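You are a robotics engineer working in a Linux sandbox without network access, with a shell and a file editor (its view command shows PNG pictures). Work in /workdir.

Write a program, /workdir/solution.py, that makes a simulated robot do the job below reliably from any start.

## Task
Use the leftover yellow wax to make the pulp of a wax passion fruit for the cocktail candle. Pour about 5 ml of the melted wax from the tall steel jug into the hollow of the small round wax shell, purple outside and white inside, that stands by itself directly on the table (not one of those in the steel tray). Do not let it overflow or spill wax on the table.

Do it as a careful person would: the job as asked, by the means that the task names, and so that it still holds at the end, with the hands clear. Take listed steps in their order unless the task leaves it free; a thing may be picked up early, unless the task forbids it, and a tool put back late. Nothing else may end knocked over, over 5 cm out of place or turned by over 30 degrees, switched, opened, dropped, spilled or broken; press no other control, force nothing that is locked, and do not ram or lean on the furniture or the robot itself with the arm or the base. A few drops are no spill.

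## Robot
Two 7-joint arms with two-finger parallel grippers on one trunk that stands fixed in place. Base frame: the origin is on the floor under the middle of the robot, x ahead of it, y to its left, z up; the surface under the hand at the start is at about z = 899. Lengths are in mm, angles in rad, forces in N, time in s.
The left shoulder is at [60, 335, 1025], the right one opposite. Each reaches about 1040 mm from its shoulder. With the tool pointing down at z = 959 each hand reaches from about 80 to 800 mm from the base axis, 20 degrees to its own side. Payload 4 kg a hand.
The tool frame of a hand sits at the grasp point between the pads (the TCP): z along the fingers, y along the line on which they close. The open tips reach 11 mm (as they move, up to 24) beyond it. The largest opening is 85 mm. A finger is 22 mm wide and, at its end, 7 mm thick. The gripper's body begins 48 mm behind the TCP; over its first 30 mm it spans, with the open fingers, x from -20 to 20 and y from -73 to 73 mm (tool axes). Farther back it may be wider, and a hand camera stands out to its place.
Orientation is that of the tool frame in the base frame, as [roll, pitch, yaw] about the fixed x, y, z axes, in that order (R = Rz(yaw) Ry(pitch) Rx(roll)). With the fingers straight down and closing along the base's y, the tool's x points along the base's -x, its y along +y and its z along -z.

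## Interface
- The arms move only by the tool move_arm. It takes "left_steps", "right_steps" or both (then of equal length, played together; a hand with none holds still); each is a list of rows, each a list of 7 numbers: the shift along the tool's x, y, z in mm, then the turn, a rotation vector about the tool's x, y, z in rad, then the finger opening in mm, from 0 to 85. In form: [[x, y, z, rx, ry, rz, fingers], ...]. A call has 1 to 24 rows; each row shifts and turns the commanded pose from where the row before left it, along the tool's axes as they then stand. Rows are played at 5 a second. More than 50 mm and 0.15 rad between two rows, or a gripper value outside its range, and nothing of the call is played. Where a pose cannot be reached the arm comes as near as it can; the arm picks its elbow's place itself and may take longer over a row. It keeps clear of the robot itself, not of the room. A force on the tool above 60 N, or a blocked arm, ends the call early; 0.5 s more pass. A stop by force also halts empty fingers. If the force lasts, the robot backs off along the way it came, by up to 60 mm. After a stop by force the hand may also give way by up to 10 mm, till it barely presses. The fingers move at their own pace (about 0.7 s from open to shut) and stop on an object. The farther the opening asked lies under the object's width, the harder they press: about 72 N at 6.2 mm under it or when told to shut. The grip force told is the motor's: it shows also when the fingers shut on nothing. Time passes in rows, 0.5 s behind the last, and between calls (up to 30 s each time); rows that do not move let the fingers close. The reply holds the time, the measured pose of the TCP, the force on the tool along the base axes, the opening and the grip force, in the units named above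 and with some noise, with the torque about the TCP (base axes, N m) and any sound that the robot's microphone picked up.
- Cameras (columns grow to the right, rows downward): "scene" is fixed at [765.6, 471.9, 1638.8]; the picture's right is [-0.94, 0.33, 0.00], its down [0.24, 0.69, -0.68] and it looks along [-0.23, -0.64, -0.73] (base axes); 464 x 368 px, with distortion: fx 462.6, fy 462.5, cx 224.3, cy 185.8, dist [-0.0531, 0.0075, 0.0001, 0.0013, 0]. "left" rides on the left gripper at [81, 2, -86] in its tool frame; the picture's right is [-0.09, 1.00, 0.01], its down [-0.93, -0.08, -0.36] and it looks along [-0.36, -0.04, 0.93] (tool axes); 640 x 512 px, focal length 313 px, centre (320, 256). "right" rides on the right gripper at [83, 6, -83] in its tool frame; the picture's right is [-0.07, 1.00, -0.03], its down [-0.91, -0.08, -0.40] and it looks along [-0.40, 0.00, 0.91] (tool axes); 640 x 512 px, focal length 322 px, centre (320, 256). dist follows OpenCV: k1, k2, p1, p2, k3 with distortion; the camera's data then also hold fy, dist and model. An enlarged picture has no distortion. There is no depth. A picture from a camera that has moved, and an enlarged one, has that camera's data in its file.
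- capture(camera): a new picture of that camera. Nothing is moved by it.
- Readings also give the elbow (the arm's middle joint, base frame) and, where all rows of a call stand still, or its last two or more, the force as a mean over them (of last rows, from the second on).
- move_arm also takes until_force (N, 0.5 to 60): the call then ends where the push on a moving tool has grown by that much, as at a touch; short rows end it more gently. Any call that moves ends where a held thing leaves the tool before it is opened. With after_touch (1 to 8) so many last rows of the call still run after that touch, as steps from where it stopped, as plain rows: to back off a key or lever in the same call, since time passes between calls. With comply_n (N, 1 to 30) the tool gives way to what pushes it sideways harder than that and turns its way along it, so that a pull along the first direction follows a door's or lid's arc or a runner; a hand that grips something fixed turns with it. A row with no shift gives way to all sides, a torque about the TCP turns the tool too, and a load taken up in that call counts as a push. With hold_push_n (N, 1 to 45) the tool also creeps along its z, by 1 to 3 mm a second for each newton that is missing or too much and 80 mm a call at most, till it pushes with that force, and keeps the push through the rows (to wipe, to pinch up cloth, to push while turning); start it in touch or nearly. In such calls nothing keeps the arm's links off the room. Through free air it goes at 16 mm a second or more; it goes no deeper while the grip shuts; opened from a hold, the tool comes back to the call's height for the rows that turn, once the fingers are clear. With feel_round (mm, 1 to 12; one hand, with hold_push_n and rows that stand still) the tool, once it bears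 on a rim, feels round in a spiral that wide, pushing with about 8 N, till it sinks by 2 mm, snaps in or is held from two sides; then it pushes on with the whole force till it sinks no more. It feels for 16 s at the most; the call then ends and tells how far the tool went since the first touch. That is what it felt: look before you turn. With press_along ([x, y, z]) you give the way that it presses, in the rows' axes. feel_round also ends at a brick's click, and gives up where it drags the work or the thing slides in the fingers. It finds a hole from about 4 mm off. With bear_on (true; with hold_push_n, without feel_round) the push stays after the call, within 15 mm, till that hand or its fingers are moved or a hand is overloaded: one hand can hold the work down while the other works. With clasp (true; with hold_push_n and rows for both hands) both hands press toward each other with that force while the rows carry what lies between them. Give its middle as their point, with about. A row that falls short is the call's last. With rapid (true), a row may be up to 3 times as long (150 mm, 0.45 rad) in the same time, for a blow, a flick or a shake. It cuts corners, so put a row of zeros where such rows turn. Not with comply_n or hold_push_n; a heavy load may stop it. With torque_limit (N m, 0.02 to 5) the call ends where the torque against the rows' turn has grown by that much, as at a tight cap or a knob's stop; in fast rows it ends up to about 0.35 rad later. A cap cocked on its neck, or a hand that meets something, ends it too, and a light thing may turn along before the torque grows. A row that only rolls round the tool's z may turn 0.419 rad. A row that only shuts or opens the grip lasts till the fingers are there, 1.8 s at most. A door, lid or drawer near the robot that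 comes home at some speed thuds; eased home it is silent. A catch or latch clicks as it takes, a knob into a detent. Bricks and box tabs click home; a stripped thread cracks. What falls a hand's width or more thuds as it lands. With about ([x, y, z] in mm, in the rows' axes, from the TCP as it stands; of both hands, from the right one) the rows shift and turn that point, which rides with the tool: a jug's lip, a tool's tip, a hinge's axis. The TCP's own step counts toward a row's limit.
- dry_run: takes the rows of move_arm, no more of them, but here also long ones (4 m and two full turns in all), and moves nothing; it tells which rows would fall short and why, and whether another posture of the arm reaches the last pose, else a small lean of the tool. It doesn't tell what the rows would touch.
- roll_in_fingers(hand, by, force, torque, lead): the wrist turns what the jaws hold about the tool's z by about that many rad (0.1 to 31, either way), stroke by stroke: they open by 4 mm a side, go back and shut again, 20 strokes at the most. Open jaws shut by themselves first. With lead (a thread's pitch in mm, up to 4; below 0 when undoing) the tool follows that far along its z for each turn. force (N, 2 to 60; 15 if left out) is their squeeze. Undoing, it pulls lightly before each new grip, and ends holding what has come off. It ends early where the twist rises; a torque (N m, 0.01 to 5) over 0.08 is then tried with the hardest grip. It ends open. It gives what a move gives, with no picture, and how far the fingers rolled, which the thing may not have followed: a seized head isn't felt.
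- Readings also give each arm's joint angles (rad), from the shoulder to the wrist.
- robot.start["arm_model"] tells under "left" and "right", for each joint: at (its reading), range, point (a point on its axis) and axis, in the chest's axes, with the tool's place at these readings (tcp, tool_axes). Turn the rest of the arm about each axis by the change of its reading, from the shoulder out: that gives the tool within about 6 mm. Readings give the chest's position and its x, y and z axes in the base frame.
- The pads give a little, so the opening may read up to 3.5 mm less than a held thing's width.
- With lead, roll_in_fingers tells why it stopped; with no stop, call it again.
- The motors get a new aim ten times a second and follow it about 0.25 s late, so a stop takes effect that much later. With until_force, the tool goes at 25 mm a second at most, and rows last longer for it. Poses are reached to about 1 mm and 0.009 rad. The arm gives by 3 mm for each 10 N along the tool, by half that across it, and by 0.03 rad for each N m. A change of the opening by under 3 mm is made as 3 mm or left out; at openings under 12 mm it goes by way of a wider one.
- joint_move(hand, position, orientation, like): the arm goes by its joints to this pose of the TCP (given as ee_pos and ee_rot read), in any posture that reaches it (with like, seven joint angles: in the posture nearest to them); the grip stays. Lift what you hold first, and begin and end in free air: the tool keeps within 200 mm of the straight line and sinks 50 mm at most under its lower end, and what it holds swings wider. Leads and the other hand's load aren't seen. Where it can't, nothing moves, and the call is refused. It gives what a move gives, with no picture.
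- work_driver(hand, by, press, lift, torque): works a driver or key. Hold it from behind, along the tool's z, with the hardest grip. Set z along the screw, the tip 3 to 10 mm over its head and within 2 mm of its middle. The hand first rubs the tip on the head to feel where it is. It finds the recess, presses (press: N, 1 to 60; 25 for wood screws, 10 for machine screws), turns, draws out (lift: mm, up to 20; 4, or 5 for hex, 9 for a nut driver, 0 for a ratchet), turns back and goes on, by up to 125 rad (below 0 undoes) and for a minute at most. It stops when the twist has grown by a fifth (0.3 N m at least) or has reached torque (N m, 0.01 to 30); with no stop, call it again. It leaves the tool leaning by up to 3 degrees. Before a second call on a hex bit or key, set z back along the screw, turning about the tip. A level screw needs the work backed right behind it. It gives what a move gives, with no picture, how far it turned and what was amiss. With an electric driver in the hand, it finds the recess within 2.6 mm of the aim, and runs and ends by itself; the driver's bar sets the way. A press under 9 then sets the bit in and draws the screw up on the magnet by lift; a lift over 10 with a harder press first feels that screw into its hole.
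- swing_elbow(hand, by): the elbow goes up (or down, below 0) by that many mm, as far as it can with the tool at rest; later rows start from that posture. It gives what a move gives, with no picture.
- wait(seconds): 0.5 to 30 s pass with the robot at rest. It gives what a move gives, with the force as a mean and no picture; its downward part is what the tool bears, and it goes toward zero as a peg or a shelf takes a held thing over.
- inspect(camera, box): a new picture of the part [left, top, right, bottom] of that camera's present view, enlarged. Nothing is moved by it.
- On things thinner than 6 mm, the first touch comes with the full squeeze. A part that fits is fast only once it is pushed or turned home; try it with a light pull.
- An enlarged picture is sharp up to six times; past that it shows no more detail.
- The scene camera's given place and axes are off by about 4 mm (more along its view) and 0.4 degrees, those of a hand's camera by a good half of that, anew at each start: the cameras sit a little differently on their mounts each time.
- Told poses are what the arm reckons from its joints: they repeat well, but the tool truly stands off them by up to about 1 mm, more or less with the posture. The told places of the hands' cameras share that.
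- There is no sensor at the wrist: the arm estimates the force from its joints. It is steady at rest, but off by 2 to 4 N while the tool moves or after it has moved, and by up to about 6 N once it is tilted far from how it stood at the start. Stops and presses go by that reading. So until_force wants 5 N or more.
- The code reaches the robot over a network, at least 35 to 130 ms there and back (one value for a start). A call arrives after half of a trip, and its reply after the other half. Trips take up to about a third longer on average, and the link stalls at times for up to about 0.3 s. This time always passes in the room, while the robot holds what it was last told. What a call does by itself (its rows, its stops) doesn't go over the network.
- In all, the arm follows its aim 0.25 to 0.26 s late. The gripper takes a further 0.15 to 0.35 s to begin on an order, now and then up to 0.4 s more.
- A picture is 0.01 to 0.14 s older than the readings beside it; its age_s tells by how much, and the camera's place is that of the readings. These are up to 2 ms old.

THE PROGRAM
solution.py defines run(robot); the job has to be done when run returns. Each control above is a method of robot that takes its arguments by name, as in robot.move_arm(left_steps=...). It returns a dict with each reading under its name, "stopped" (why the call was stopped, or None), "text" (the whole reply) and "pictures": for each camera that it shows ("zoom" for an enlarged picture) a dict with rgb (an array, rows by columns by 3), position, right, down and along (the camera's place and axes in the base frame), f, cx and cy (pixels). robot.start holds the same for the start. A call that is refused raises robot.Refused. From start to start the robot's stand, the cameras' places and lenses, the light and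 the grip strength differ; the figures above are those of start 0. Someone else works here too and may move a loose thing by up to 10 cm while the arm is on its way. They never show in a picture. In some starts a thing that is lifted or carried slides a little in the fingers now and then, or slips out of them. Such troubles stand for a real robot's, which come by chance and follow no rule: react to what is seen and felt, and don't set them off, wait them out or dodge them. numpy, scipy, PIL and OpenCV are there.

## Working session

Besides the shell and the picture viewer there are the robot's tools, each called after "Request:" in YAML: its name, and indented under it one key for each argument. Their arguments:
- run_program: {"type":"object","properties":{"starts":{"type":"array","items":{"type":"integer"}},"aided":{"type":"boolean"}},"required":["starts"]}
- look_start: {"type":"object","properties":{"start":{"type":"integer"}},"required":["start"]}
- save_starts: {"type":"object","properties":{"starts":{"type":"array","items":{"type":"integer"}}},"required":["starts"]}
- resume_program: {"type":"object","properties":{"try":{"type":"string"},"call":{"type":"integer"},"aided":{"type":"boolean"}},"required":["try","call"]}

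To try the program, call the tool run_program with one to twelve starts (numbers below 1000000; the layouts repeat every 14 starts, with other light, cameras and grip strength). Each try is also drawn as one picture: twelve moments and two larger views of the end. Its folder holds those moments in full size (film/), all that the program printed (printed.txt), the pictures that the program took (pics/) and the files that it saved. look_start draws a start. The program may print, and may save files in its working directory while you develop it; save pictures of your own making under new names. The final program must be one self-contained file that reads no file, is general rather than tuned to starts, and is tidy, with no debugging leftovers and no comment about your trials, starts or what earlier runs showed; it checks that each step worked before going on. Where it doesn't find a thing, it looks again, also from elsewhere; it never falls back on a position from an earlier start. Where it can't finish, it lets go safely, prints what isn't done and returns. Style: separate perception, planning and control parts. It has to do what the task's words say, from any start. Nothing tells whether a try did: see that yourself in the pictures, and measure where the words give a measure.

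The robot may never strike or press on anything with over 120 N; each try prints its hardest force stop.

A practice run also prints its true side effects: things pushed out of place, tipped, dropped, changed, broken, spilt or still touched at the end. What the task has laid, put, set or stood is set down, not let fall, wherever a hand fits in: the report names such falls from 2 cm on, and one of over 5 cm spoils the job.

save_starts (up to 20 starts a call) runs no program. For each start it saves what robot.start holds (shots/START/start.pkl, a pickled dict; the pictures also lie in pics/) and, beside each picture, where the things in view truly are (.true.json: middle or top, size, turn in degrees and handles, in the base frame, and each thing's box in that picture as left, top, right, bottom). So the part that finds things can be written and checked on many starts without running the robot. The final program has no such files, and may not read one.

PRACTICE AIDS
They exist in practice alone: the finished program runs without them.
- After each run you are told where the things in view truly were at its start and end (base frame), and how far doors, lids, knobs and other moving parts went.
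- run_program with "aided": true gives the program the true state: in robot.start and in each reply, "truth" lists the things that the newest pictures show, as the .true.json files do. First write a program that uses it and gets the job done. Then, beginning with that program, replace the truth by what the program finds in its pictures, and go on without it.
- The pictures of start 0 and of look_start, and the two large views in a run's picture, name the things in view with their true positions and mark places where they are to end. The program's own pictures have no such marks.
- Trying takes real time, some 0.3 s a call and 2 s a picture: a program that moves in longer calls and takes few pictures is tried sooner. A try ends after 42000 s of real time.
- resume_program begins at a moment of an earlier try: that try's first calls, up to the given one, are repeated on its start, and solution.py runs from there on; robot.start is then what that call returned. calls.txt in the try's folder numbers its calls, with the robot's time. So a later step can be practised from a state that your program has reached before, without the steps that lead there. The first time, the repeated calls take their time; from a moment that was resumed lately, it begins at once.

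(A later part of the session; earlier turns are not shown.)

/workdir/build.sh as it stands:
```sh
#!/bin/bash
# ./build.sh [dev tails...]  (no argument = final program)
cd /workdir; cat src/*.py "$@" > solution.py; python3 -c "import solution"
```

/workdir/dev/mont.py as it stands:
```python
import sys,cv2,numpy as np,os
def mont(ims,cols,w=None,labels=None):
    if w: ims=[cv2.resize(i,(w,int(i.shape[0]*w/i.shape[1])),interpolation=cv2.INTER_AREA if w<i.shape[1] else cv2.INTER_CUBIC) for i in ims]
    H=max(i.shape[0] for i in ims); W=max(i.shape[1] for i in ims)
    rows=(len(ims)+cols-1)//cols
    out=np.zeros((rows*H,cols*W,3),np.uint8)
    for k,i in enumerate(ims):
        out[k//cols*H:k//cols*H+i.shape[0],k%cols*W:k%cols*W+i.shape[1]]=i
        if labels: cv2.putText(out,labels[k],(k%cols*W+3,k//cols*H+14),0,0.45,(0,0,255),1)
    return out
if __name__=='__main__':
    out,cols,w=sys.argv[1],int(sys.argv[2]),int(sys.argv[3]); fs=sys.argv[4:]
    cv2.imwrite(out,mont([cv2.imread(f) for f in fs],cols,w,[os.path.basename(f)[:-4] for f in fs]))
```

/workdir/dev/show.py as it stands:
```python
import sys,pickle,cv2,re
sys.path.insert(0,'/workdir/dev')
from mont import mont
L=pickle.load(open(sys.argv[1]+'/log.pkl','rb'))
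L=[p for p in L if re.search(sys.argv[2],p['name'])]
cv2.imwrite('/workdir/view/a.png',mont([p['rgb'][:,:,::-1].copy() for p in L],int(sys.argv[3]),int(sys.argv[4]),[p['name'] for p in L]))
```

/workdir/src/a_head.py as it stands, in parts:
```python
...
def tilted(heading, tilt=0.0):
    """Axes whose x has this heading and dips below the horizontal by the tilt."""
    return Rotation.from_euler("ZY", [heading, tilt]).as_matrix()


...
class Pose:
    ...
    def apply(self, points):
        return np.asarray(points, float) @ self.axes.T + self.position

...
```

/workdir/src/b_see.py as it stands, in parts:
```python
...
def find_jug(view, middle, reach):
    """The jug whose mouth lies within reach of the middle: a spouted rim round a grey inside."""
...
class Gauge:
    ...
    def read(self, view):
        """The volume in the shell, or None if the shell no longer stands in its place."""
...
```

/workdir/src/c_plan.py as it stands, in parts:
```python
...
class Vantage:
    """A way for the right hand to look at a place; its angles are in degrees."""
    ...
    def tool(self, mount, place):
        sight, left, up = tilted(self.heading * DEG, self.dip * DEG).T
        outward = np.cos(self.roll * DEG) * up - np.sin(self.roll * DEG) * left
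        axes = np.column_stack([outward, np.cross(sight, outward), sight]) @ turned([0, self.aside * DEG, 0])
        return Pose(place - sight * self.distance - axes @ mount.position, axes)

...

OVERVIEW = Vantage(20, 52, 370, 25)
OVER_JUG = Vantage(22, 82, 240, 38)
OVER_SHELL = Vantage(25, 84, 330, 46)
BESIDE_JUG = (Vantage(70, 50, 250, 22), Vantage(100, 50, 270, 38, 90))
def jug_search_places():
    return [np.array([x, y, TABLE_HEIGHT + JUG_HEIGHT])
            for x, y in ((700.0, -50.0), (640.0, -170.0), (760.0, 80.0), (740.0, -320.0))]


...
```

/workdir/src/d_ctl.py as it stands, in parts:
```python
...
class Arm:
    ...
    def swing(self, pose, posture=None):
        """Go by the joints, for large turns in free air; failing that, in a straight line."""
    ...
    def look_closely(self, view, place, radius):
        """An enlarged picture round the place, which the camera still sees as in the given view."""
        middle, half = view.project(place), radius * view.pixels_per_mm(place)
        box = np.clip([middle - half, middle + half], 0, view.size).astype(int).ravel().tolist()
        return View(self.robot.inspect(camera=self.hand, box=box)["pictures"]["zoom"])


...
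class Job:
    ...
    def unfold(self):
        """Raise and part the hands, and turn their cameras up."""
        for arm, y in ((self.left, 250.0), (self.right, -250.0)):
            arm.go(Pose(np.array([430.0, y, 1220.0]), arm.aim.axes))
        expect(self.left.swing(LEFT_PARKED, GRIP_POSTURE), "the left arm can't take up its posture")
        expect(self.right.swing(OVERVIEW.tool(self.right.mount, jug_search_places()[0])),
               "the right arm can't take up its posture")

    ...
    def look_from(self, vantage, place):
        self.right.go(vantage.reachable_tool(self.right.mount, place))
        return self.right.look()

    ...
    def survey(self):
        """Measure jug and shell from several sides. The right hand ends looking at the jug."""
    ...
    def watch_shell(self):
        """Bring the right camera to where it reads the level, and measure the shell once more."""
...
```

View /workdir/view/a.png

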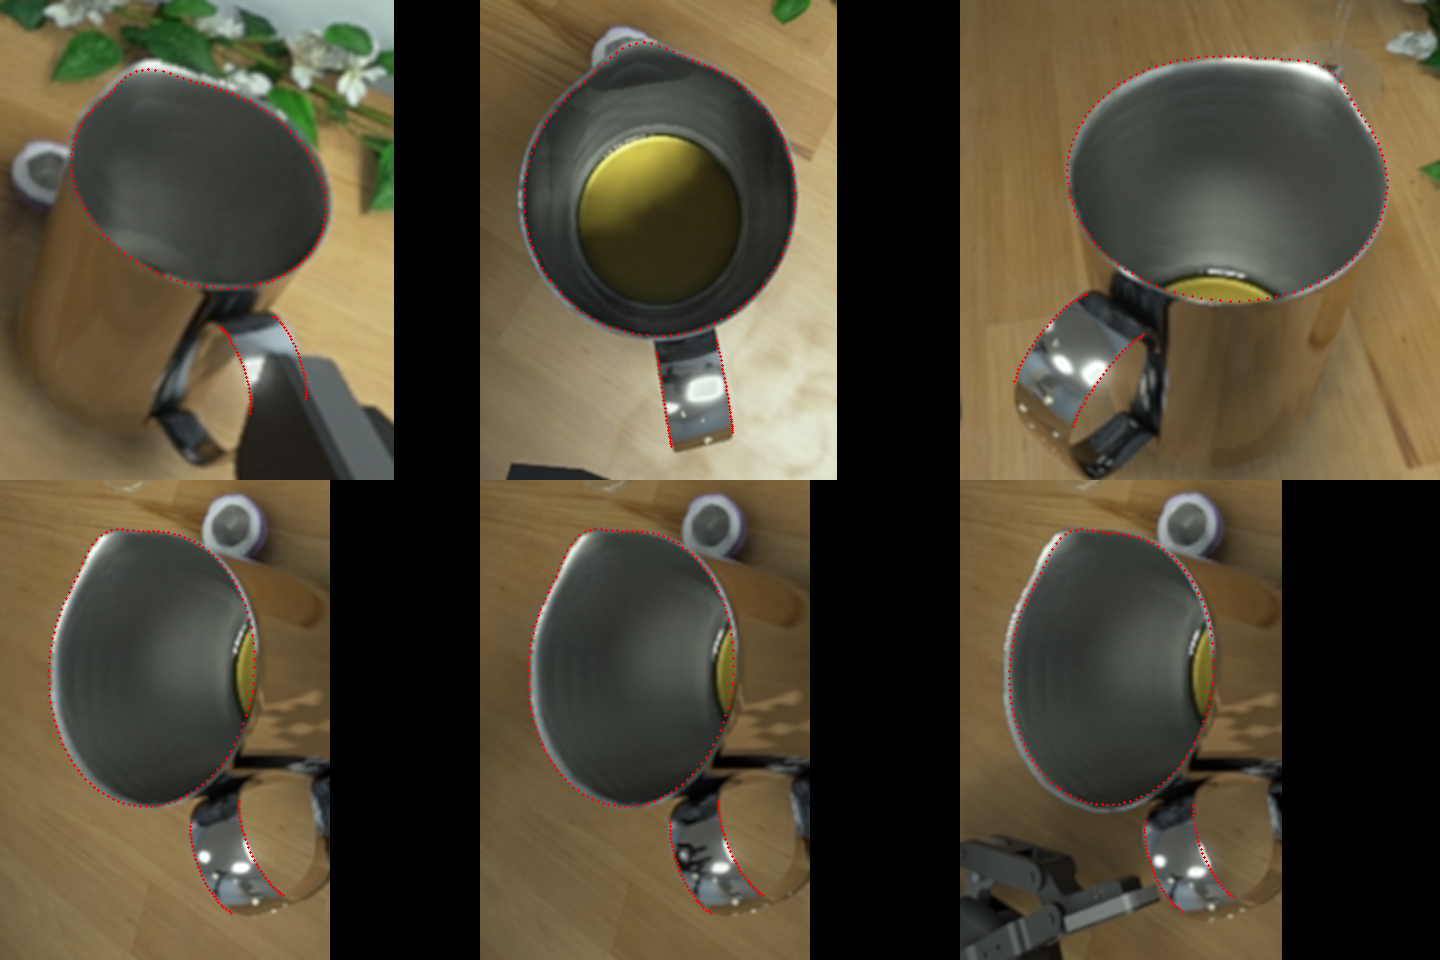

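```bash
cd /workdir && python3 - <<'E'
import re
s=open('src/c_plan.py').read()
s=s.replace('''OVERVIEW = Vantage(20, 52, 370, 25)
''','''OVERVIEW = Vantage(20, 52, 370, 25)
OVERVIEW_POSTURE = [0.2, -0.2, -0.3, 1.9, 0.2, 0.3, -0.3]
''')
open('src/c_plan.py','w').write(s)
s=open('src/d_ctl.py').read()
s=s.replace('''self.right.swing(OVERVIEW.tool(self.right.mount, jug_search_places()[0])),''','''self.right.swing(OVERVIEW.tool(self.right.mount, jug_search_places()[0]), OVERVIEW_POSTURE),''')
open('src/d_ctl.py','w').write(s)
E
cat > dev/x2.py <<'E'


def _sj(self,vantage,place):
    view=self.look_from(vantage,place)
    s=find_jug(view,place,30)
    def jz(): return self.right.look_closely(view,Pose(s.place,tilted(s.heading)).apply([-18,0,-8]),95)
    jz()
    return s
_sj.__code__=_sj.__code__.replace(co_name='sight_jug')
Job.sight_jug=_sj
def _do(self):
    self.unfold()
    try: self.survey()
    except Setback: return
    self.watch_shell()
Job.do=_do
E
./build.sh dev/tail.py dev/x2.py
```

```text
(no output)
```

Request:
run_program:
  starts: [30,31,32,33,34,35,36,37,38,39,40,41]
  aided: true

```text
start 30: the program ran to its end; ended at 45 s after 21 calls; force stops 0; side effects: none; picture: runs/015_start30/film.png
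truly, at the start (base frame, mm): steel pouring jug middle [708.0, -60.0, 969.0], turned 22.0 degrees; wax fruit shell middle [808.0, 38.0, 902.0], turned -106.0 degrees; waxy teaspoon middle [593.0, -209.0, 899.0], turned -13.0 degrees
truly, at the end (base frame, mm): steel pouring jug middle [708.0, -60.0, 969.0], turned 22.0 degrees; wax fruit shell middle [808.0, 38.0, 902.0], turned -106.0 degrees; garland stem middle [918.0, -162.0, 921.0], turned to -0.0 degrees (shut 0.0, open 70.0); garland stem middle [905.0, -227.0, 916.0], turned to 0.6 degrees (shut 0.0, open 70.0); garland stem middle [919.0, -85.0, 916.0], turned to 0.0 degrees (shut 0.0, open 70.0); garland stem middle [915.0, -313.0, 923.0], turned to -0.0 degrees (shut 0.0, open 70.0); garland stem middle [926.0, -15.0, 922.0], turned to -0.0 degrees (shut 0.0, open 70.0); silk flower garland middle [917.0, 60.0, 916.0], turned -92.0 degrees; waxy teaspoon middle [593.0, -209.0, 899.0], turned -13.0 degrees; garland stem middle [928.0, 137.0, 920.0], turned to 0.0 degrees (shut 0.0, open 70.0); cardboard wick holder middle [857.0, 257.0, 1058.0], turned -137.0 degrees; cocktail glass candle middle [854.0, 258.0, 994.0], turned -137.0 degrees; garland stem middle [924.0, 219.0, 917.0], turned to 0.3 degrees (shut 0.0, open 70.0); kitchen scale middle [570.0, 499.0, 901.0], turned -131.0 degrees; kitchen scale tare button middle [469.0, 513.0, 911.0], slid to -0.0 (shut 0.0, open 2.0)
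truly, parts that move: kitchen scale tare button slides from 0 (shut) to 2 (open) mm: -0 at the start, -0 to -0 on the way, -0 at the end; garland stem turns from 0 (shut) to 70 (open) degrees: 0 at the start, 0 to 0 on the way, 0 at the end; garland stem turns from 0 (shut) to 70 (open) degrees: -0 at the start, -0 to -0 on the way, -0 at the end; garland stem turns from 0 (shut) to 70 (open) degrees: -0 at the start, -0 to -0 on the way, -0 at the end; garland stem turns from 0 (shut) to 70 (open) degrees: 0.6 at the start, 0.6 to 0.6 on the way, 0.6 at the end; garland stem turns from 0 (shut) to 70 (open) degrees: 0 at the start, 0 to 0 on the way, 0 at the end; garland stem turns from 0 (shut) to 70 (open) degrees: -0 at the start, -0 to -0 on the way, -0 at the end; garland stem turns from 0 (shut) to 70 (open) degrees: 0.3 at the start, 0.3 to 0.3 on the way, 0.3 at the end
Poured about 0.0 ml of wax into the shell and put the jug back.

start 31: the program ran to its end; ended at 44 s after 21 calls; force stops 0; side effects: none; picture: runs/015_start31/film.png
truly, at the start (base frame, mm): steel pouring jug middle [650.0, 13.0, 971.0], turned 20.0 degrees; wax fruit shell middle [760.0, 100.0, 904.0], turned -97.0 degrees; waxy teaspoon middle [582.0, -131.0, 901.0], turned -37.0 degrees
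truly, at the end (base frame, mm): steel pouring jug middle [650.0, 13.0, 971.0], turned 20.0 degrees; wax fruit shell middle [760.0, 100.0, 904.0], turned -97.0 degrees; garland stem middle [905.0, -83.0, 920.0], turned to 0.2 degrees (shut 0.0, open 70.0); garland stem middle [908.0, -165.0, 926.0], turned to 0.0 degrees (shut 0.0, open 70.0); garland stem middle [906.0, -8.0, 926.0], turned to 0.0 degrees (shut 0.0, open 70.0); garland stem middle [899.0, -235.0, 920.0], turned to 0.6 degrees (shut 0.0, open 70.0); silk flower garland middle [892.0, 71.0, 920.0], turned -88.0 degrees; garland stem middle [915.0, -326.0, 928.0], turned to 0.0 degrees (shut 0.0, open 70.0); waxy teaspoon middle [582.0, -131.0, 901.0], turned -37.0 degrees; garland stem middle [898.0, 154.0, 924.0], turned to 0.0 degrees (shut 0.0, open 70.0); cardboard wick holder middle [789.0, 207.0, 1060.0], turned -123.0 degrees; cocktail glass candle middle [787.0, 207.0, 997.0], turned -123.0 degrees; garland stem middle [919.0, -407.0, 920.0], turned to -0.0 degrees (shut 0.0, open 70.0); garland stem middle [888.0, 241.0, 921.0], turned to 0.5 degrees (shut 0.0, open 70.0); kitchen scale tare button middle [446.0, 496.0, 913.0], slid to -0.0 (shut 0.0, open 2.0); trivet middle [600.0, -448.0, 903.0], turned -46.0 degrees
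truly, parts that move: kitchen scale tare button slides from 0 (shut) to 2 (open) mm: -0 at the start, -0 to -0 on the way, -0 at the end; garland stem turns from 0 (shut) to 70 (open) degrees: 0 at the start, 0 to 0 on the way, 0 at the end; garland stem turns from 0 (shut) to 70 (open) degrees: 0.2 at the start, 0.2 to 0.2 on the way, 0.2 at the end; garland stem turns from 0 (shut) to 70 (open) degrees: 0 at the start, 0 to 0 on the way, 0 at the end; garland stem turns from 0 (shut) to 70 (open) degrees: 0 at the start, 0 to 0 on the way, 0 at the end; garland stem turns from 0 (shut) to 70 (open) degrees: 0.5 at the start, 0.5 to 0.5 on the way, 0.5 at the end; garland stem turns from 0 (shut) to 70 (open) degrees: 0.6 at the start, 0.6 to 0.6 on the way, 0.6 at the end; garland stem turns from 0 (shut) to 70 (open) degrees: 0 at the start, 0 to 0 on the way, 0 at the end
Poured about 0.0 ml of wax into the shell and put the jug back.

start 32: the program ran to its end; ended at 44 s after 21 calls; force stops 0; side effects: none; picture: runs/015_start32/film.png
truly, at the start (base frame, mm): steel pouring jug middle [666.0, -97.0, 985.0], turned 29.0 degrees; wax fruit shell middle [783.0, -7.0, 918.0], turned -94.0 degrees; waxy teaspoon middle [513.0, -222.0, 913.0], turned 16.0 degrees
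truly, at the end (base frame, mm): steel pouring jug middle [666.0, -97.0, 985.0], turned 29.0 degrees; wax fruit shell middle [783.0, -7.0, 918.0], turned -94.0 degrees; garland stem middle [902.0, -194.0, 932.0], turned to 0.1 degrees (shut 0.0, open 70.0); garland stem middle [897.0, -273.0, 937.0], turned to -0.0 degrees (shut 0.0, open 70.0); garland stem middle [911.0, -124.0, 937.0], turned to -0.0 degrees (shut 0.0, open 70.0); garland stem middle [882.0, -338.0, 932.0], turned to 0.6 degrees (shut 0.0, open 70.0); silk flower garland middle [905.0, -48.0, 932.0], turned -94.0 degrees; garland stem middle [888.0, -426.0, 939.0], turned to -0.0 degrees (shut 0.0, open 70.0); garland stem middle [919.0, 30.0, 936.0], turned to 0.0 degrees (shut 0.0, open 70.0); cardboard wick holder middle [797.0, 134.0, 1073.0], turned -112.0 degrees; garland stem middle [884.0, -503.0, 932.0], turned to -0.0 degrees (shut 0.0, open 70.0); kitchen scale tare button middle [623.0, 364.0, 926.0], slid to -0.0 (shut 0.0, open 2.0); cocktail glass candle middle [794.0, 134.0, 1010.0], turned -112.0 degrees; garland stem middle [918.0, 114.0, 933.0], turned to 0.4 degrees (shut 0.0, open 70.0); waxy teaspoon middle [513.0, -222.0, 913.0], turned 16.0 degrees; kitchen scale middle [650.0, 463.0, 916.0], turned -48.0 degrees
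truly, parts that move: kitchen scale tare button slides from 0 (shut) to 2 (open) mm: -0 at the start, -0 to -0 on the way, -0 at the end; garland stem turns from 0 (shut) to 70 (open) degrees: -0 at the start, -0 to -0 on the way, -0 at the end; garland stem turns from 0 (shut) to 70 (open) degrees: 0.1 at the start, 0.1 to 0.1 on the way, 0.1 at the end; garland stem turns from 0 (shut) to 70 (open) degrees: 0 at the start, 0 to 0 on the way, 0 at the end; garland stem turns from 0 (shut) to 70 (open) degrees: -0 at the start, -0 to -0 on the way, -0 at the end; garland stem turns from 0 (shut) to 70 (open) degrees: 0.6 at the start, 0.6 to 0.6 on the way, 0.6 at the end; garland stem turns from 0 (shut) to 70 (open) degrees: 0.4 at the start, 0.4 to 0.4 on the way, 0.4 at the end; garland stem turns from 0 (shut) to 70 (open) degrees: 0 at the start, 0 to 0 on the way, 0 at the end
Poured about 0.0 ml of wax into the shell and put the jug back.

start 33: the program ran to its end; ended at 45 s after 23 calls; force stops 0; side effects: none; picture: runs/015_start33/film.png
truly, at the start (base frame, mm): steel pouring jug middle [741.0, -45.0, 973.0], turned 38.0 degrees; wax fruit shell middle [833.0, 37.0, 906.0], turned -75.0 degrees; waxy teaspoon middle [683.0, -198.0, 902.0], turned 28.0 degrees; kitchen scale tare button middle [550.0, 430.0, 915.0], slid to -0.0 (shut 0.0, open 2.0)
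truly, at the end (base frame, mm): steel pouring jug middle [741.0, -45.0, 973.0], turned 38.0 degrees; wax fruit shell middle [833.0, 37.0, 906.0], turned -75.0 degrees; garland stem middle [984.0, -137.0, 921.0], turned to 0.1 degrees (shut 0.0, open 70.0); garland stem middle [988.0, -217.0, 926.0], turned to -0.0 degrees (shut 0.0, open 70.0); garland stem middle [985.0, -65.0, 926.0], turned to 0.0 degrees (shut 0.0, open 70.0); garland stem middle [980.0, -284.0, 921.0], turned to 0.6 degrees (shut 0.0, open 70.0); silk flower garland middle [971.0, 11.0, 921.0], turned -88.0 degrees; waxy teaspoon middle [683.0, -198.0, 902.0], turned 28.0 degrees; garland stem middle [996.0, -372.0, 928.0], turned to -0.0 degrees (shut 0.0, open 70.0); garland stem middle [977.0, 91.0, 925.0], turned to 0.0 degrees (shut 0.0, open 70.0); garland stem middle [1001.0, -450.0, 921.0], turned to -0.0 degrees (shut 0.0, open 70.0); cardboard wick holder middle [925.0, 173.0, 1062.0], turned -51.0 degrees; cocktail glass candle middle [924.0, 171.0, 998.0], turned -51.0 degrees; kitchen scale tare button middle [550.0, 430.0, 915.0], slid to -0.0 (shut 0.0, open 2.0); garland stem middle [967.0, 175.0, 922.0], turned to 0.4 degrees (shut 0.0, open 70.0); kitchen scale middle [631.0, 492.0, 905.0], turned -85.0 degrees
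truly, parts that move: kitchen scale tare button slides from 0 (shut) to 2 (open) mm: -0 at the start, -0 to -0 on the way, -0 at the end; garland stem turns from 0 (shut) to 70 (open) degrees: 0 at the start, 0 to 0 on the way, 0 at the end; garland stem turns from 0 (shut) to 70 (open) degrees: 0.1 at the start, 0.1 to 0.1 on the way, 0.1 at the end; garland stem turns from 0 (shut) to 70 (open) degrees: 0 at the start, 0 to 0 on the way, 0 at the end; garland stem turns from 0 (shut) to 70 (open) degrees: -0 at the start, -0 to -0 on the way, -0 at the end; garland stem turns from 0 (shut) to 70 (open) degrees: 0.4 at the start, 0.4 to 0.4 on the way, 0.4 at the end; garland stem turns from 0 (shut) to 70 (open) degrees: 0.6 at the start, 0.6 to 0.6 on the way, 0.6 at the end; garland stem turns from 0 (shut) to 70 (open) degrees: 0 at the start, 0 to 0 on the way, 0 at the end
Poured about 0.0 ml of wax into the shell and put the jug back.

start 34: the program ran to its end; ended at 48 s after 23 calls; force stops 0; side effects: none; picture: runs/015_start34/film.png
truly, at the start (base frame, mm): steel pouring jug middle [725.0, -168.0, 968.0], turned 38.0 degrees; wax fruit shell middle [818.0, -89.0, 901.0], turned -78.0 degrees; waxy teaspoon middle [574.0, -309.0, 897.0], turned -53.0 degrees; kitchen scale tare button middle [599.0, 364.0, 910.0], slid to -0.0 (shut 0.0, open 2.0)
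truly, at the end (base frame, mm): steel pouring jug middle [725.0, -168.0, 968.0], turned 38.0 degrees; wax fruit shell middle [818.0, -89.0, 901.0], turned -78.0 degrees; garland stem middle [944.0, -268.0, 916.0], turned to 0.1 degrees (shut 0.0, open 70.0); garland stem middle [939.0, -349.0, 921.0], turned to 0.0 degrees (shut 0.0, open 70.0); garland stem middle [953.0, -196.0, 922.0], turned to 0.0 degrees (shut 0.0, open 70.0); garland stem middle [924.0, -416.0, 916.0], turned to 0.6 degrees (shut 0.0, open 70.0); silk flower garland middle [947.0, -118.0, 916.0], turned -94.0 degrees; garland stem middle [930.0, -506.0, 923.0], turned to 0.0 degrees (shut 0.0, open 70.0); garland stem middle [961.0, -39.0, 920.0], turned to 0.0 degrees (shut 0.0, open 70.0); cardboard wick holder middle [874.0, 31.0, 1057.0], turned -48.0 degrees; cocktail glass candle middle [873.0, 29.0, 993.0], turned -48.0 degrees; garland stem middle [926.0, -584.0, 916.0], turned to -0.0 degrees (shut 0.0, open 70.0); kitchen scale tare button middle [599.0, 364.0, 910.0], slid to -0.0 (shut 0.0, open 2.0); waxy teaspoon middle [574.0, -309.0, 897.0], turned -53.0 degrees; garland stem middle [960.0, 47.0, 917.0], turned to 0.4 degrees (shut 0.0, open 70.0); kitchen scale middle [690.0, 411.0, 899.0], turned -95.0 degrees
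truly, parts that move: kitchen scale tare button slides from 0 (shut) to 2 (open) mm: -0 at the start, -0 to -0 on the way, -0 at the end; garland stem turns from 0 (shut) to 70 (open) degrees: 0 at the start, 0 to 0 on the way, 0 at the end; garland stem turns from 0 (shut) to 70 (open) degrees: 0.1 at the start, 0.1 to 0.1 on the way, 0.1 at the end; garland stem turns from 0 (shut) to 70 (open) degrees: 0 at the start, 0 to 0 on the way, 0 at the end; garland stem turns from 0 (shut) to 70 (open) degrees: 0 at the start, 0 to 0 on the way, 0 at the end; garland stem turns from 0 (shut) to 70 (open) degrees: 0.4 at the start, 0.4 to 0.4 on the way, 0.4 at the end; garland stem turns from 0 (shut) to 70 (open) degrees: 0.6 at the start, 0.6 to 0.6 on the way, 0.6 at the end; garland stem turns from 0 (shut) to 70 (open) degrees: -0.4 at the start, -0.4 to -0.4 on the way, -0.4 at the end
Poured about 0.0 ml of wax into the shell and put the jug back.

start 35: the program ran to its end; ended at 48 s after 23 calls; force stops 0; side effects: none; picture: runs/015_start35/film.png
truly, at the start (base frame, mm): steel pouring jug middle [675.0, -77.0, 975.0], turned 19.0 degrees; wax fruit shell middle [769.0, -6.0, 908.0], turned -95.0 degrees; kitchen scale tare button middle [514.0, 412.0, 917.0], slid to -0.0 (shut 0.0, open 2.0); waxy teaspoon middle [632.0, -291.0, 905.0], turned -36.0 degrees
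truly, at the end (base frame, mm): steel pouring jug middle [675.0, -77.0, 975.0], turned 19.0 degrees; wax fruit shell middle [769.0, -6.0, 908.0], turned -95.0 degrees; garland stem middle [911.0, -186.0, 924.0], turned to 0.1 degrees (shut 0.0, open 70.0); garland stem middle [911.0, -268.0, 929.0], turned to 0.0 degrees (shut 0.0, open 70.0); garland stem middle [917.0, -113.0, 929.0], turned to 0.0 degrees (shut 0.0, open 70.0); garland stem middle [899.0, -336.0, 924.0], turned to 0.6 degrees (shut 0.0, open 70.0); silk flower garland middle [906.0, -34.0, 924.0], turned -91.0 degrees; waxy teaspoon middle [632.0, -291.0, 905.0], turned -36.0 degrees; garland stem middle [911.0, -427.0, 931.0], turned to 0.0 degrees (shut 0.0, open 70.0); garland stem middle [916.0, 47.0, 927.0], turned to 0.0 degrees (shut 0.0, open 70.0); cardboard wick holder middle [813.0, 104.0, 1064.0], turned -135.0 degrees; cocktail glass candle middle [811.0, 105.0, 1001.0], turned -135.0 degrees; garland stem middle [911.0, -507.0, 924.0], turned to -0.0 degrees (shut 0.0, open 70.0); kitchen scale tare button middle [514.0, 412.0, 917.0], slid to -0.0 (shut 0.0, open 2.0); garland stem middle [911.0, 134.0, 924.0], turned to 0.5 degrees (shut 0.0, open 70.0); kitchen scale middle [606.0, 457.0, 907.0], turned -97.0 degrees
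truly, parts that move: kitchen scale tare button slides from 0 (shut) to 2 (open) mm: -0 at the start, -0 to -0 on the way, -0 at the end; garland stem turns from 0 (shut) to 70 (open) degrees: 0 at the start, 0 to 0 on the way, 0 at the end; garland stem turns from 0 (shut) to 70 (open) degrees: 0.1 at the start, 0.1 to 0.1 on the way, 0.1 at the end; garland stem turns from 0 (shut) to 70 (open) degrees: 0 at the start, 0 to 0 on the way, 0 at the end; garland stem turns from 0 (shut) to 70 (open) degrees: 0 at the start, 0 to 0 on the way, 0 at the end; garland stem turns from 0 (shut) to 70 (open) degrees: 0.5 at the start, 0.5 to 0.5 on the way, 0.5 at the end; garland stem turns from 0 (shut) to 70 (open) degrees: 0.6 at the start, 0.6 to 0.6 on the way, 0.6 at the end; garland stem turns from 0 (shut) to 70 (open) degrees: 0 at the start, 0 to 0 on the way, 0 at the end
Poured about 0.0 ml of wax into the shell and put the jug back.

start 36: the program ran to its end; ended at 45 s after 23 calls; force stops 0; side effects: none; picture: runs/015_start36/film.png
truly, at the start (base frame, mm): steel pouring jug middle [697.0, -23.0, 984.0], turned 36.0 degrees; wax fruit shell middle [783.0, 78.0, 917.0], turned -106.0 degrees; waxy teaspoon middle [557.0, -214.0, 913.0], turned 1.0 degrees; cardboard wick holder middle [806.0, 215.0, 1073.0], turned -89.0 degrees; cocktail glass candle middle [804.0, 214.0, 1009.0], turned -89.0 degrees; kitchen scale tare button middle [528.0, 583.0, 925.0], slid to -0.0 (shut 0.0, open 2.0); trivet middle [641.0, -512.0, 916.0], turned -113.0 degrees
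truly, at the end (base frame, mm): steel pouring jug middle [697.0, -23.0, 984.0], turned 36.0 degrees; wax fruit shell middle [783.0, 78.0, 917.0], turned -106.0 degrees; garland stem middle [922.0, -112.0, 932.0], turned to 0.1 degrees (shut 0.0, open 70.0); garland stem middle [926.0, -40.0, 937.0], turned to 0.0 degrees (shut 0.0, open 70.0); garland stem middle [924.0, -193.0, 937.0], turned to 0.0 degrees (shut 0.0, open 70.0); silk flower garland middle [914.0, 38.0, 932.0], turned -89.0 degrees; garland stem middle [913.0, -262.0, 932.0], turned to 0.6 degrees (shut 0.0, open 70.0); garland stem middle [922.0, 119.0, 935.0], turned to 0.0 degrees (shut 0.0, open 70.0); cardboard wick holder middle [806.0, 215.0, 1073.0], turned -89.0 degrees; cocktail glass candle middle [804.0, 214.0, 1009.0], turned -89.0 degrees; garland stem middle [914.0, 205.0, 933.0], turned to 0.4 degrees (shut 0.0, open 70.0); waxy teaspoon middle [557.0, -214.0, 913.0], turned 1.0 degrees; garland stem middle [925.0, 290.0, 931.0], turned to 0.0 degrees (shut 0.0, open 70.0)
truly, parts that move: kitchen scale tare button slides from 0 (shut) to 2 (open) mm: -0 at the start, -0 to -0 on the way, -0 at the end; garland stem turns from 0 (shut) to 70 (open) degrees: 0 at the start, 0 to 0 on the way, 0 at the end; garland stem turns from 0 (shut) to 70 (open) degrees: 0.1 at the start, 0.1 to 0.1 on the way, 0.1 at the end; garland stem turns from 0 (shut) to 70 (open) degrees: 0 at the start, 0 to 0 on the way, 0 at the end; garland stem turns from 0 (shut) to 70 (open) degrees: 0 at the start, 0 to 0 on the way, 0 at the end; garland stem turns from 0 (shut) to 70 (open) degrees: 0.4 at the start, 0.4 to 0.4 on the way, 0.4 at the end; garland stem turns from 0 (shut) to 70 (open) degrees: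 0.6 at the start, 0.6 to 0.6 on the way, 0.6 at the end; garland stem turns from 0 (shut) to 70 (open) degrees: 0 at the start, 0 to 0 on the way, 0 at the end
Poured about 0.0 ml of wax into the shell and put the jug back.

start 37: the program ran to its end; ended at 47 s after 23 calls; force stops 0; side effects: none; picture: runs/015_start37/film.png
truly, at the start (base frame, mm): steel pouring jug middle [689.0, -66.0, 976.0], turned 25.0 degrees; wax fruit shell middle [778.0, 11.0, 909.0], turned -108.0 degrees; waxy teaspoon middle [620.0, -216.0, 906.0], turned -5.0 degrees
truly, at the end (base frame, mm): steel pouring jug middle [689.0, -66.0, 976.0], turned 25.0 degrees; wax fruit shell middle [778.0, 11.0, 909.0], turned -108.0 degrees; garland stem middle [909.0, -178.0, 925.0], turned to 0.2 degrees (shut 0.0, open 70.0); garland stem middle [905.0, -261.0, 930.0], turned to 0.0 degrees (shut 0.0, open 70.0); garland stem middle [918.0, -104.0, 931.0], turned to 0.0 degrees (shut 0.0, open 70.0); garland stem middle [889.0, -329.0, 925.0], turned to 0.6 degrees (shut 0.0, open 70.0); silk flower garland middle [912.0, -24.0, 925.0], turned -94.0 degrees; waxy teaspoon middle [620.0, -216.0, 906.0], turned -5.0 degrees; garland stem middle [896.0, -421.0, 932.0], turned to 0.0 degrees (shut 0.0, open 70.0); garland stem middle [926.0, 58.0, 928.0], turned to 0.0 degrees (shut 0.0, open 70.0); cardboard wick holder middle [867.0, 145.0, 1065.0], turned -63.0 degrees; cocktail glass candle middle [866.0, 143.0, 1001.0], turned -63.0 degrees; garland stem middle [892.0, -502.0, 925.0], turned to -0.0 degrees (shut 0.0, open 70.0); kitchen scale tare button middle [499.0, 444.0, 918.0], slid to -0.0 (shut 0.0, open 2.0); garland stem middle [924.0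, 146.0, 926.0], turned to 0.5 degrees (shut 0.0, open 70.0); kitchen scale middle [580.0, 506.0, 908.0], turned -85.0 degrees
truly, parts that move: kitchen scale tare button slides from 0 (shut) to 2 (open) mm: -0 at the start, -0 to -0 on the way, -0 at the end; garland stem turns from 0 (shut) to 70 (open) degrees: 0 at the start, 0 to 0 on the way, 0 at the end; garland stem turns from 0 (shut) to 70 (open) degrees: 0.2 at the start, 0.2 to 0.2 on the way, 0.2 at the end; garland stem turns from 0 (shut) to 70 (open) degrees: 0 at the start, 0 to 0 on the way, 0 at the end; garland stem turns from 0 (shut) to 70 (open) degrees: 0 at the start, 0 to 0 on the way, 0 at the end; garland stem turns from 0 (shut) to 70 (open) degrees: 0.5 at the start, 0.5 to 0.5 on the way, 0.5 at the end; garland stem turns from 0 (shut) to 70 (open) degrees: 0.6 at the start, 0.6 to 0.6 on the way, 0.6 at the end; garland stem turns from 0 (shut) to 70 (open) degrees: 0 at the start, 0 to 0 on the way, 0 at the end
Poured about 0.0 ml of wax into the shell and put the jug back.

start 38: the program ran to its end; ended at 45 s after 21 calls; force stops 0; side effects: none; picture: runs/015_start38/film.png
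truly, at the start (base frame, mm): steel pouring jug middle [656.0, -61.0, 969.0], turned 47.0 degrees; wax fruit shell middle [787.0, 25.0, 902.0], turned -86.0 degrees; waxy teaspoon middle [537.0, -263.0, 898.0], turned -42.0 degrees; cardboard wick holder middle [833.0, 154.0, 1058.0], turned -148.0 degrees; cocktail glass candle middle [832.0, 155.0, 994.0], turned -148.0 degrees
truly, at the end (base frame, mm): steel pouring jug middle [656.0, -61.0, 969.0], turned 47.0 degrees; wax fruit shell middle [787.0, 25.0, 902.0], turned -86.0 degrees; garland stem middle [902.0, -164.0, 918.0], turned to 0.2 degrees (shut 0.0, open 70.0); garland stem middle [900.0, -247.0, 923.0], turned to 0.0 degrees (shut 0.0, open 70.0); garland stem middle [909.0, -90.0, 924.0], turned to 0.0 degrees (shut 0.0, open 70.0); garland stem middle [887.0, -316.0, 918.0], turned to 0.6 degrees (shut 0.0, open 70.0); silk flower garland middle [900.0, -11.0, 918.0], turned -92.0 degrees; garland stem middle [897.0, -407.0, 925.0], turned to 0.0 degrees (shut 0.0, open 70.0); garland stem middle [912.0, 71.0, 921.0], turned to 0.0 degrees (shut 0.0, open 70.0); cardboard wick holder middle [833.0, 154.0, 1058.0], turned -148.0 degrees; cocktail glass candle middle [832.0, 155.0, 994.0], turned -148.0 degrees; garland stem middle [895.0, -488.0, 918.0], turned to -0.0 degrees (shut 0.0, open 70.0); waxy teaspoon middle [537.0, -263.0, 898.0], turned -42.0 degrees; garland stem middle [908.0, 159.0, 919.0], turned to 0.5 degrees (shut 0.0, open 70.0); garland stem middle [923.0, 245.0, 917.0], turned to 0.0 degrees (shut 0.0, open 70.0); kitchen scale middle [574.0, 552.0, 901.0], turned -110.0 degrees
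truly, parts that move: garland stem turns from 0 (shut) to 70 (open) degrees: 0 at the start, 0 to 0 on the way, 0 at the end; garland stem turns from 0 (shut) to 70 (open) degrees: 0.2 at the start, 0.2 to 0.2 on the way, 0.2 at the end; garland stem turns from 0 (shut) to 70 (open) degrees: 0 at the start, 0 to 0 on the way, 0 at the end; garland stem turns from 0 (shut) to 70 (open) degrees: 0 at the start, 0 to 0 on the way, 0 at the end; garland stem turns from 0 (shut) to 70 (open) degrees: 0.5 at the start, 0.5 to 0.5 on the way, 0.5 at the end; garland stem turns from 0 (shut) to 70 (open) degrees: 0.6 at the start, 0.6 to 0.6 on the way, 0.6 at the end; garland stem turns from 0 (shut) to 70 (open) degrees: 0 at the start, 0 to 0 on the way, 0 at the end; garland stem turns from 0 (shut) to 70 (open) degrees: -0.5 at the start, -0.5 to -0.5 on the way, -0.5 at the end
Poured about 0.0 ml of wax into the shell and put the jug back.

start 39: the program ran to its end; ended at 45 s after 21 calls; force stops 0; side effects: none; picture: runs/015_start39/film.png
truly, at the start (base frame, mm): steel pouring jug middle [668.0, -31.0, 981.0], turned 41.0 degrees; wax fruit shell middle [754.0, 78.0, 914.0], turned -111.0 degrees; waxy teaspoon middle [563.0, -247.0, 911.0], turned 28.0 degrees; trivet middle [545.0, -508.0, 912.0], turned -131.0 degrees
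truly, at the end (base frame, mm): steel pouring jug middle [668.0, -31.0, 981.0], turned 41.0 degrees; wax fruit shell middle [754.0, 78.0, 914.0], turned -111.0 degrees; garland stem middle [901.0, -103.0, 928.0], turned to 0.0 degrees (shut 0.0, open 70.0); garland stem middle [903.0, -181.0, 933.0], turned to -0.0 degrees (shut 0.0, open 70.0); garland stem middle [904.0, -32.0, 934.0], turned to -0.0 degrees (shut 0.0, open 70.0); garland stem middle [894.0, -246.0, 928.0], turned to 0.6 degrees (shut 0.0, open 70.0); silk flower garland middle [893.0, 43.0, 928.0], turned -89.0 degrees; garland stem middle [907.0, -332.0, 935.0], turned to -0.0 degrees (shut 0.0, open 70.0); garland stem middle [900.0, 120.0, 932.0], turned to 0.0 degrees (shut 0.0, open 70.0); waxy teaspoon middle [563.0, -247.0, 911.0], turned 28.0 degrees; garland stem middle [909.0, -409.0, 928.0], turned to -0.0 degrees (shut 0.0, open 70.0); cardboard wick holder middle [844.0, 213.0, 1070.0], turned -66.0 degrees; cocktail glass candle middle [842.0, 212.0, 1006.0], turned -66.0 degrees; garland stem middle [892.0, 203.0, 929.0], turned to 0.3 degrees (shut 0.0, open 70.0); kitchen scale tare button middle [536.0, 551.0, 922.0], slid to -0.0 (shut 0.0, open 2.0); garland stem middle [903.0, 285.0, 928.0], turned to 0.0 degrees (shut 0.0, open 70.0)
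truly, parts that move: kitchen scale tare button slides from 0 (shut) to 2 (open) mm: -0 at the start, -0 to -0 on the way, -0 at the end; garland stem turns from 0 (shut) to 70 (open) degrees: -0 at the start, -0 to -0 on the way, -0 at the end; garland stem turns from 0 (shut) to 70 (open) degrees: 0 at the start, 0 to 0 on the way, 0 at the end; garland stem turns from 0 (shut) to 70 (open) degrees: 0 at the start, 0 to 0 on the way, 0 at the end; garland stem turns from 0 (shut) to 70 (open) degrees: -0 at the start, -0 to -0 on the way, -0 at the end; garland stem turns from 0 (shut) to 70 (open) degrees: 0.6 at the start, 0.6 to 0.6 on the way, 0.6 at the end; garland stem turns from 0 (shut) to 70 (open) degrees: 0.3 at the start, 0.3 to 0.3 on the way, 0.3 at the end; garland stem turns from 0 (shut) to 70 (open) degrees: 0 at the start, 0 to 0 on the way, 0 at the end
Poured about 0.0 ml of wax into the shell and put the jug back.

start 40: the program ran to its end; ended at 47 s after 23 calls; force stops 0; side effects: none; picture: runs/015_start40/film.png
truly, at the start (base frame, mm): steel pouring jug middle [663.0, -78.0, 982.0], turned 37.0 degrees; wax fruit shell middle [768.0, 12.0, 915.0], turned -98.0 degrees; waxy teaspoon middle [620.0, -175.0, 912.0], turned 2.0 degrees
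truly, at the end (base frame, mm): steel pouring jug middle [663.0, -78.0, 982.0], turned 37.0 degrees; wax fruit shell middle [768.0, 12.0, 915.0], turned -98.0 degrees; garland stem middle [891.0, -189.0, 929.0], turned to 0.0 degrees (shut 0.0, open 70.0); garland stem middle [899.0, -120.0, 934.0], turned to -0.0 degrees (shut 0.0, open 70.0); garland stem middle [887.0, -267.0, 934.0], turned to -0.0 degrees (shut 0.0, open 70.0); garland stem middle [872.0, -331.0, 929.0], turned to 0.6 degrees (shut 0.0, open 70.0); silk flower garland middle [893.0, -45.0, 929.0], turned -94.0 degrees; waxy teaspoon middle [620.0, -175.0, 912.0], turned 2.0 degrees; garland stem middle [907.0, 32.0, 933.0], turned to 0.0 degrees (shut 0.0, open 70.0); garland stem middle [878.0, -417.0, 936.0], turned to -0.0 degrees (shut 0.0, open 70.0); cardboard wick holder middle [862.0, 129.0, 1071.0], turned -86.0 degrees; cocktail glass candle middle [860.0, 128.0, 1007.0], turned -86.0 degrees; garland stem middle [905.0, 115.0, 930.0], turned to 0.3 degrees (shut 0.0, open 70.0); garland stem middle [875.0, -493.0, 929.0], turned to -0.0 degrees (shut 0.0, open 70.0); kitchen scale tare button middle [537.0, 476.0, 923.0], slid to -0.0 (shut 0.0, open 2.0); garland stem middle [922.0, 195.0, 929.0], turned to 0.0 degrees (shut 0.0, open 70.0)
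truly, parts that move: kitchen scale tare button slides from 0 (shut) to 2 (open) mm: -0 at the start, -0 to -0 on the way, -0 at the end; garland stem turns from 0 (shut) to 70 (open) degrees: -0 at the start, -0 to -0 on the way, -0 at the end; garland stem turns from 0 (shut) to 70 (open) degrees: 0 at the start, 0 to 0 on the way, 0 at the end; garland stem turns from 0 (shut) to 70 (open) degrees: 0 at the start, 0 to 0 on the way, 0 at the end; garland stem turns from 0 (shut) to 70 (open) degrees: -0 at the start, -0 to -0 on the way, -0 at the end; garland stem turns from 0 (shut) to 70 (open) degrees: 0.3 at the start, 0.3 to 0.3 on the way, 0.3 at the end; garland stem turns from 0 (shut) to 70 (open) degrees: 0.6 at the start, 0.6 to 0.6 on the way, 0.6 at the end; garland stem turns from 0 (shut) to 70 (open) degrees: 0 at the start, 0 to 0 on the way, 0 at the end
Poured about 0.0 ml of wax into the shell and put the jug back.

start 41: the program ran to its end; ended at 45 s after 23 calls; force stops 0; side effects: none; picture: runs/015_start41/film.png
truly, at the start (base frame, mm): steel pouring jug middle [671.0, -44.0, 968.0], turned 56.0 degrees; wax fruit shell middle [754.0, 32.0, 901.0], turned -77.0 degrees; waxy teaspoon middle [552.0, -171.0, 897.0], turned 32.0 degrees; trivet middle [538.0, -500.0, 899.0], turned -118.0 degrees; cardboard wick holder middle [841.0, 206.0, 1057.0], turned -141.0 degrees
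truly, at the end (base frame, mm): steel pouring jug middle [671.0, -44.0, 968.0], turned 56.0 degrees; wax fruit shell middle [754.0, 32.0, 901.0], turned -77.0 degrees; garland stem middle [892.0, -141.0, 916.0], turned to 0.1 degrees (shut 0.0, open 70.0); garland stem middle [891.0, -221.0, 921.0], turned to -0.0 degrees (shut 0.0, open 70.0); garland stem middle [898.0, -69.0, 921.0], turned to 0.0 degrees (shut 0.0, open 70.0); garland stem middle [879.0, -288.0, 916.0], turned to 0.6 degrees (shut 0.0, open 70.0); silk flower garland middle [888.0, 8.0, 916.0], turned -91.0 degrees; garland stem middle [890.0, -376.0, 923.0], turned to 0.0 degrees (shut 0.0, open 70.0); garland stem middle [898.0, 88.0, 919.0], turned to 0.0 degrees (shut 0.0, open 70.0); waxy teaspoon middle [552.0, -171.0, 897.0], turned 32.0 degrees; garland stem middle [890.0, -455.0, 916.0], turned to -0.0 degrees (shut 0.0, open 70.0); cardboard wick holder middle [841.0, 206.0, 1057.0], turned -141.0 degrees; garland stem middle [893.0, 173.0, 917.0], turned to 0.4 degrees (shut 0.0, open 70.0); cocktail glass candle middle [839.0, 207.0, 993.0], turned -141.0 degrees; dial thermometer middle [750.0, -607.0, 997.0], turned -98.0 degrees; kitchen scale middle [565.0, 552.0, 899.0], turned -140.0 degrees
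truly, parts that move: garland stem turns from 0 (shut) to 70 (open) degrees: 0 at the start, 0 to 0 on the way, 0 at the end; garland stem turns from 0 (shut) to 70 (open) degrees: 0.1 at the start, 0.1 to 0.1 on the way, 0.1 at the end; garland stem turns from 0 (shut) to 70 (open) degrees: 0 at the start, 0 to 0 on the way, 0 at the end; garland stem turns from 0 (shut) to 70 (open) degrees: -0 at the start, -0 to -0 on the way, -0 at the end; garland stem turns from 0 (shut) to 70 (open) degrees: 0.4 at the start, 0.4 to 0.4 on the way, 0.4 at the end; garland stem turns from 0 (shut) to 70 (open) degrees: 0.6 at the start, 0.6 to 0.6 on the way, 0.6 at the end; garland stem turns from 0 (shut) to 70 (open) degrees: 0 at the start, 0 to 0 on the way, 0 at the end; garland stem turns from 0 (shut) to 70 (open) degrees: -0.4 at the start, -0.4 to -0.4 on the way, -0.4 at the end
Poured about 0.0 ml of wax into the shell and put the jug back.
```

```bash
cd /workdir && for d in runs/015_*; do echo $d; cut -c1-170 $d/res.txt | grep -v ^layout; done; python3 dev/show.py runs/015_start34 jz 2 700
```

```text
runs/015_start30
  ERR jug [-4.   0.7 -0.7] -0.3 shell [-3.7  0.3 -0.8]
  qR [-0.5  0.6 -0.9  1.2 -0.2  0.8 -0.1] qL [-0.5  0.1 -0.1  2.3  1.3 -1.3 -0.7]
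  ERR jug [-3.7  0.2 -0.5] -0.3 shell [-3.1  0.2  0.4]
  qR [-0.5  1.2 -1.   1.  -0.2  0.5  0.2] qL [-0.5  0.1 -0.1  2.3  1.3 -1.3 -0.7]
runs/015_start31
  ERR jug [-1.1  0.1 -2.1] -0.5 shell [ 1.4 -1.1  0.1]
  qR [-0.5  0.6 -1.1  1.4  0.1  0.6 -0.4] qL [-0.5  0.1 -0.   2.3  1.3 -1.3 -0.7]
  ERR jug [-1.2  0.3 -2.2] -0.5 shell [ 1.2 -1.1 -0.4]
  qR [-0.5  1.2 -1.2  1.2  0.2  0.3 -0.2] qL [-0.5  0.1 -0.   2.3  1.3 -1.3 -0.7]
runs/015_start32
  ERR jug [-0.6 -0.8  1.3] 0.6 shell [-0.1 -1.4  1.8]
  qR [-0.6  0.5 -0.9  1.3 -0.3  0.8  0. ] qL [-0.4  0.2 -0.   2.3  1.3 -1.3 -0.7]
  ERR jug [-1.1 -0.1  1.1] 0.6 shell [-0.7 -1.2 -0. ]
  qR [-0.6  1.1 -1.   1.1 -0.4  0.5  0.3] qL [-0.4  0.2 -0.   2.3  1.3 -1.3 -0.7]
runs/015_start33
  ERR jug [-3.  -0.6 -0.1] 0.3 shell [-1.2 -1.7 -0.7]
  qR [-0.4  0.7 -0.9  1.  -0.1  0.8 -0.2] qL [-0.5  0.2 -0.1  2.3  1.3 -1.3 -0.7]
  ERR jug [-2.9 -0.8  0. ] 0.3 shell [-1.2 -1.7 -0.3]
  qR [-0.4  1.2 -1.1  0.9 -0.1  0.6  0.1] qL [-0.5  0.2 -0.1  2.3  1.3 -1.3 -0.7]
runs/015_start34
  ERR jug [ 1.5 -1.4  2.2] -0.1 shell [ 3.7 -0.6  3.3]
  qR [-0.5  0.6 -0.5  1.1 -0.5  1.   0.2] qL [-0.5  0.2 -0.   2.3  1.3 -1.3 -0.7]
  ERR jug [ 1.  -0.6  1.8] -0.1 shell [ 3.  -0.4  1.6]
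  qR [-0.5  1.1 -0.6  0.8 -0.7  0.9  0.4] qL [-0.5  0.2 -0.   2.3  1.3 -1.3 -0.7]
runs/015_start35
  ERR jug [-3.3  1.8 -1.3] 0.4 shell [-2.2  1.   0.6]
  qR [-0.6  0.6 -1.   1.3 -0.2  0.7 -0.1] qL [-0.5  0.2 -0.   2.3  1.3 -1.3 -0.7]
  ERR jug [-3.2  1.7 -1.2] 0.4 shell [-2.   0.9  0.9]
  qR [-0.6  1.1 -1.1  1.2 -0.3  0.5  0.2] qL [-0.5  0.2 -0.   2.3  1.3 -1.3 -0.7]
runs/015_start36
  ERR jug [-3.3  1.5 -1.5] 0.2 shell [-2.2  0.2 -1.9]
  qR [-0.4  0.6 -1.   1.2  0.1  0.7 -0.3] qL [-0.5  0.2 -0.1  2.3  1.3 -1.3 -0.7]
  ERR jug [-3.1  1.  -1.2] 0.2 shell [-1.9  0.2 -0.7]
  qR [-0.4  1.2 -1.2  0.9  0.1  0.6 -0. ] qL [-0.5  0.2 -0.1  2.3  1.3 -1.3 -0.7]
runs/015_start37
  ERR jug [-3.2  1.2 -1. ] -0.2 shell [-2.8  1.9  0.5]
  qR [-0.5  0.6 -0.9  1.2 -0.1  0.8 -0.1] qL [-0.5  0.2 -0.   2.3  1.3 -1.3 -0.7]
  ERR jug [-3.1  1.  -1. ] -0.2 shell [-2.5  1.9  0.8]
  qR [-0.6  1.1 -1.1  1.1 -0.2  0.5  0.2] qL [-0.5  0.2 -0.   2.3  1.3 -1.3 -0.7]
runs/015_start38
  ERR jug [ 0.  -2.6  0.5] 0.1 shell [ 0.7 -2.6  1.4]
  qR [-0.6  0.6 -1.   1.4 -0.1  0.7 -0.1] qL [-0.5  0.2 -0.1  2.3  1.3 -1.3 -0.7]
  ERR jug [-0.3 -2.   0.2] 0.1 shell [-0.3 -2.5  0.1]
  qR [-0.5  1.2 -1.1  1.1 -0.2  0.5  0.2] qL [-0.5  0.2 -0.1  2.3  1.3 -1.3 -0.7]
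runs/015_start39
  ERR jug [-1.3 -0.4  1.3] -0.1 shell [ 0.  -0.3  1.1]
  qR [-0.5  0.6 -1.   1.3  0.   0.7 -0.3] qL [-0.4  0.1 -0.   2.3  1.3 -1.3 -0.7]
  ERR jug [-1.5 -0.   1.1] -0.1 shell [-0.4 -0.3  0.3]
  qR [-0.5  1.1 -1.2  1.2 -0.   0.3 -0. ] qL [-0.4  0.1 -0.   2.3  1.3 -1.3 -0.7]
runs/015_start40
  ERR jug [-2.3  0.2 -0.4] -0.1 shell [-2.  -0.3 -0.6]
  qR [-0.6  0.5 -1.   1.4 -0.2  0.7 -0.1] qL [-0.5  0.1 -0.   2.3  1.3 -1.3 -0.7]
  ERR jug [-2.2 -0.  -0.3] -0.1 shell [-1.7 -0.4  0. ]
  qR [-0.6  1.1 -1.1  1.2 -0.2  0.4  0.2] qL [-0.5  0.1 -0.   2.3  1.3 -1.3 -0.7]
runs/015_start41
  ERR jug [-1.4 -0.8  0.8] 0.3 shell [ 0.3 -0.4  1.2]
  qR [-0.5  0.6 -1.   1.4 -0.1  0.7 -0.2] qL [-0.5  0.2 -0.1  2.3  1.3 -1.3 -0.7]
  ERR jug [-1.6 -0.4  0.6] 0.3 shell [ 0.  -0.4  0.4]
  qR [-0.6  1.1 -1.2  1.2 -0.1  0.4  0.1] qL [-0.5  0.2 -0.1  2.3  1.3 -1.3 -0.7]
```

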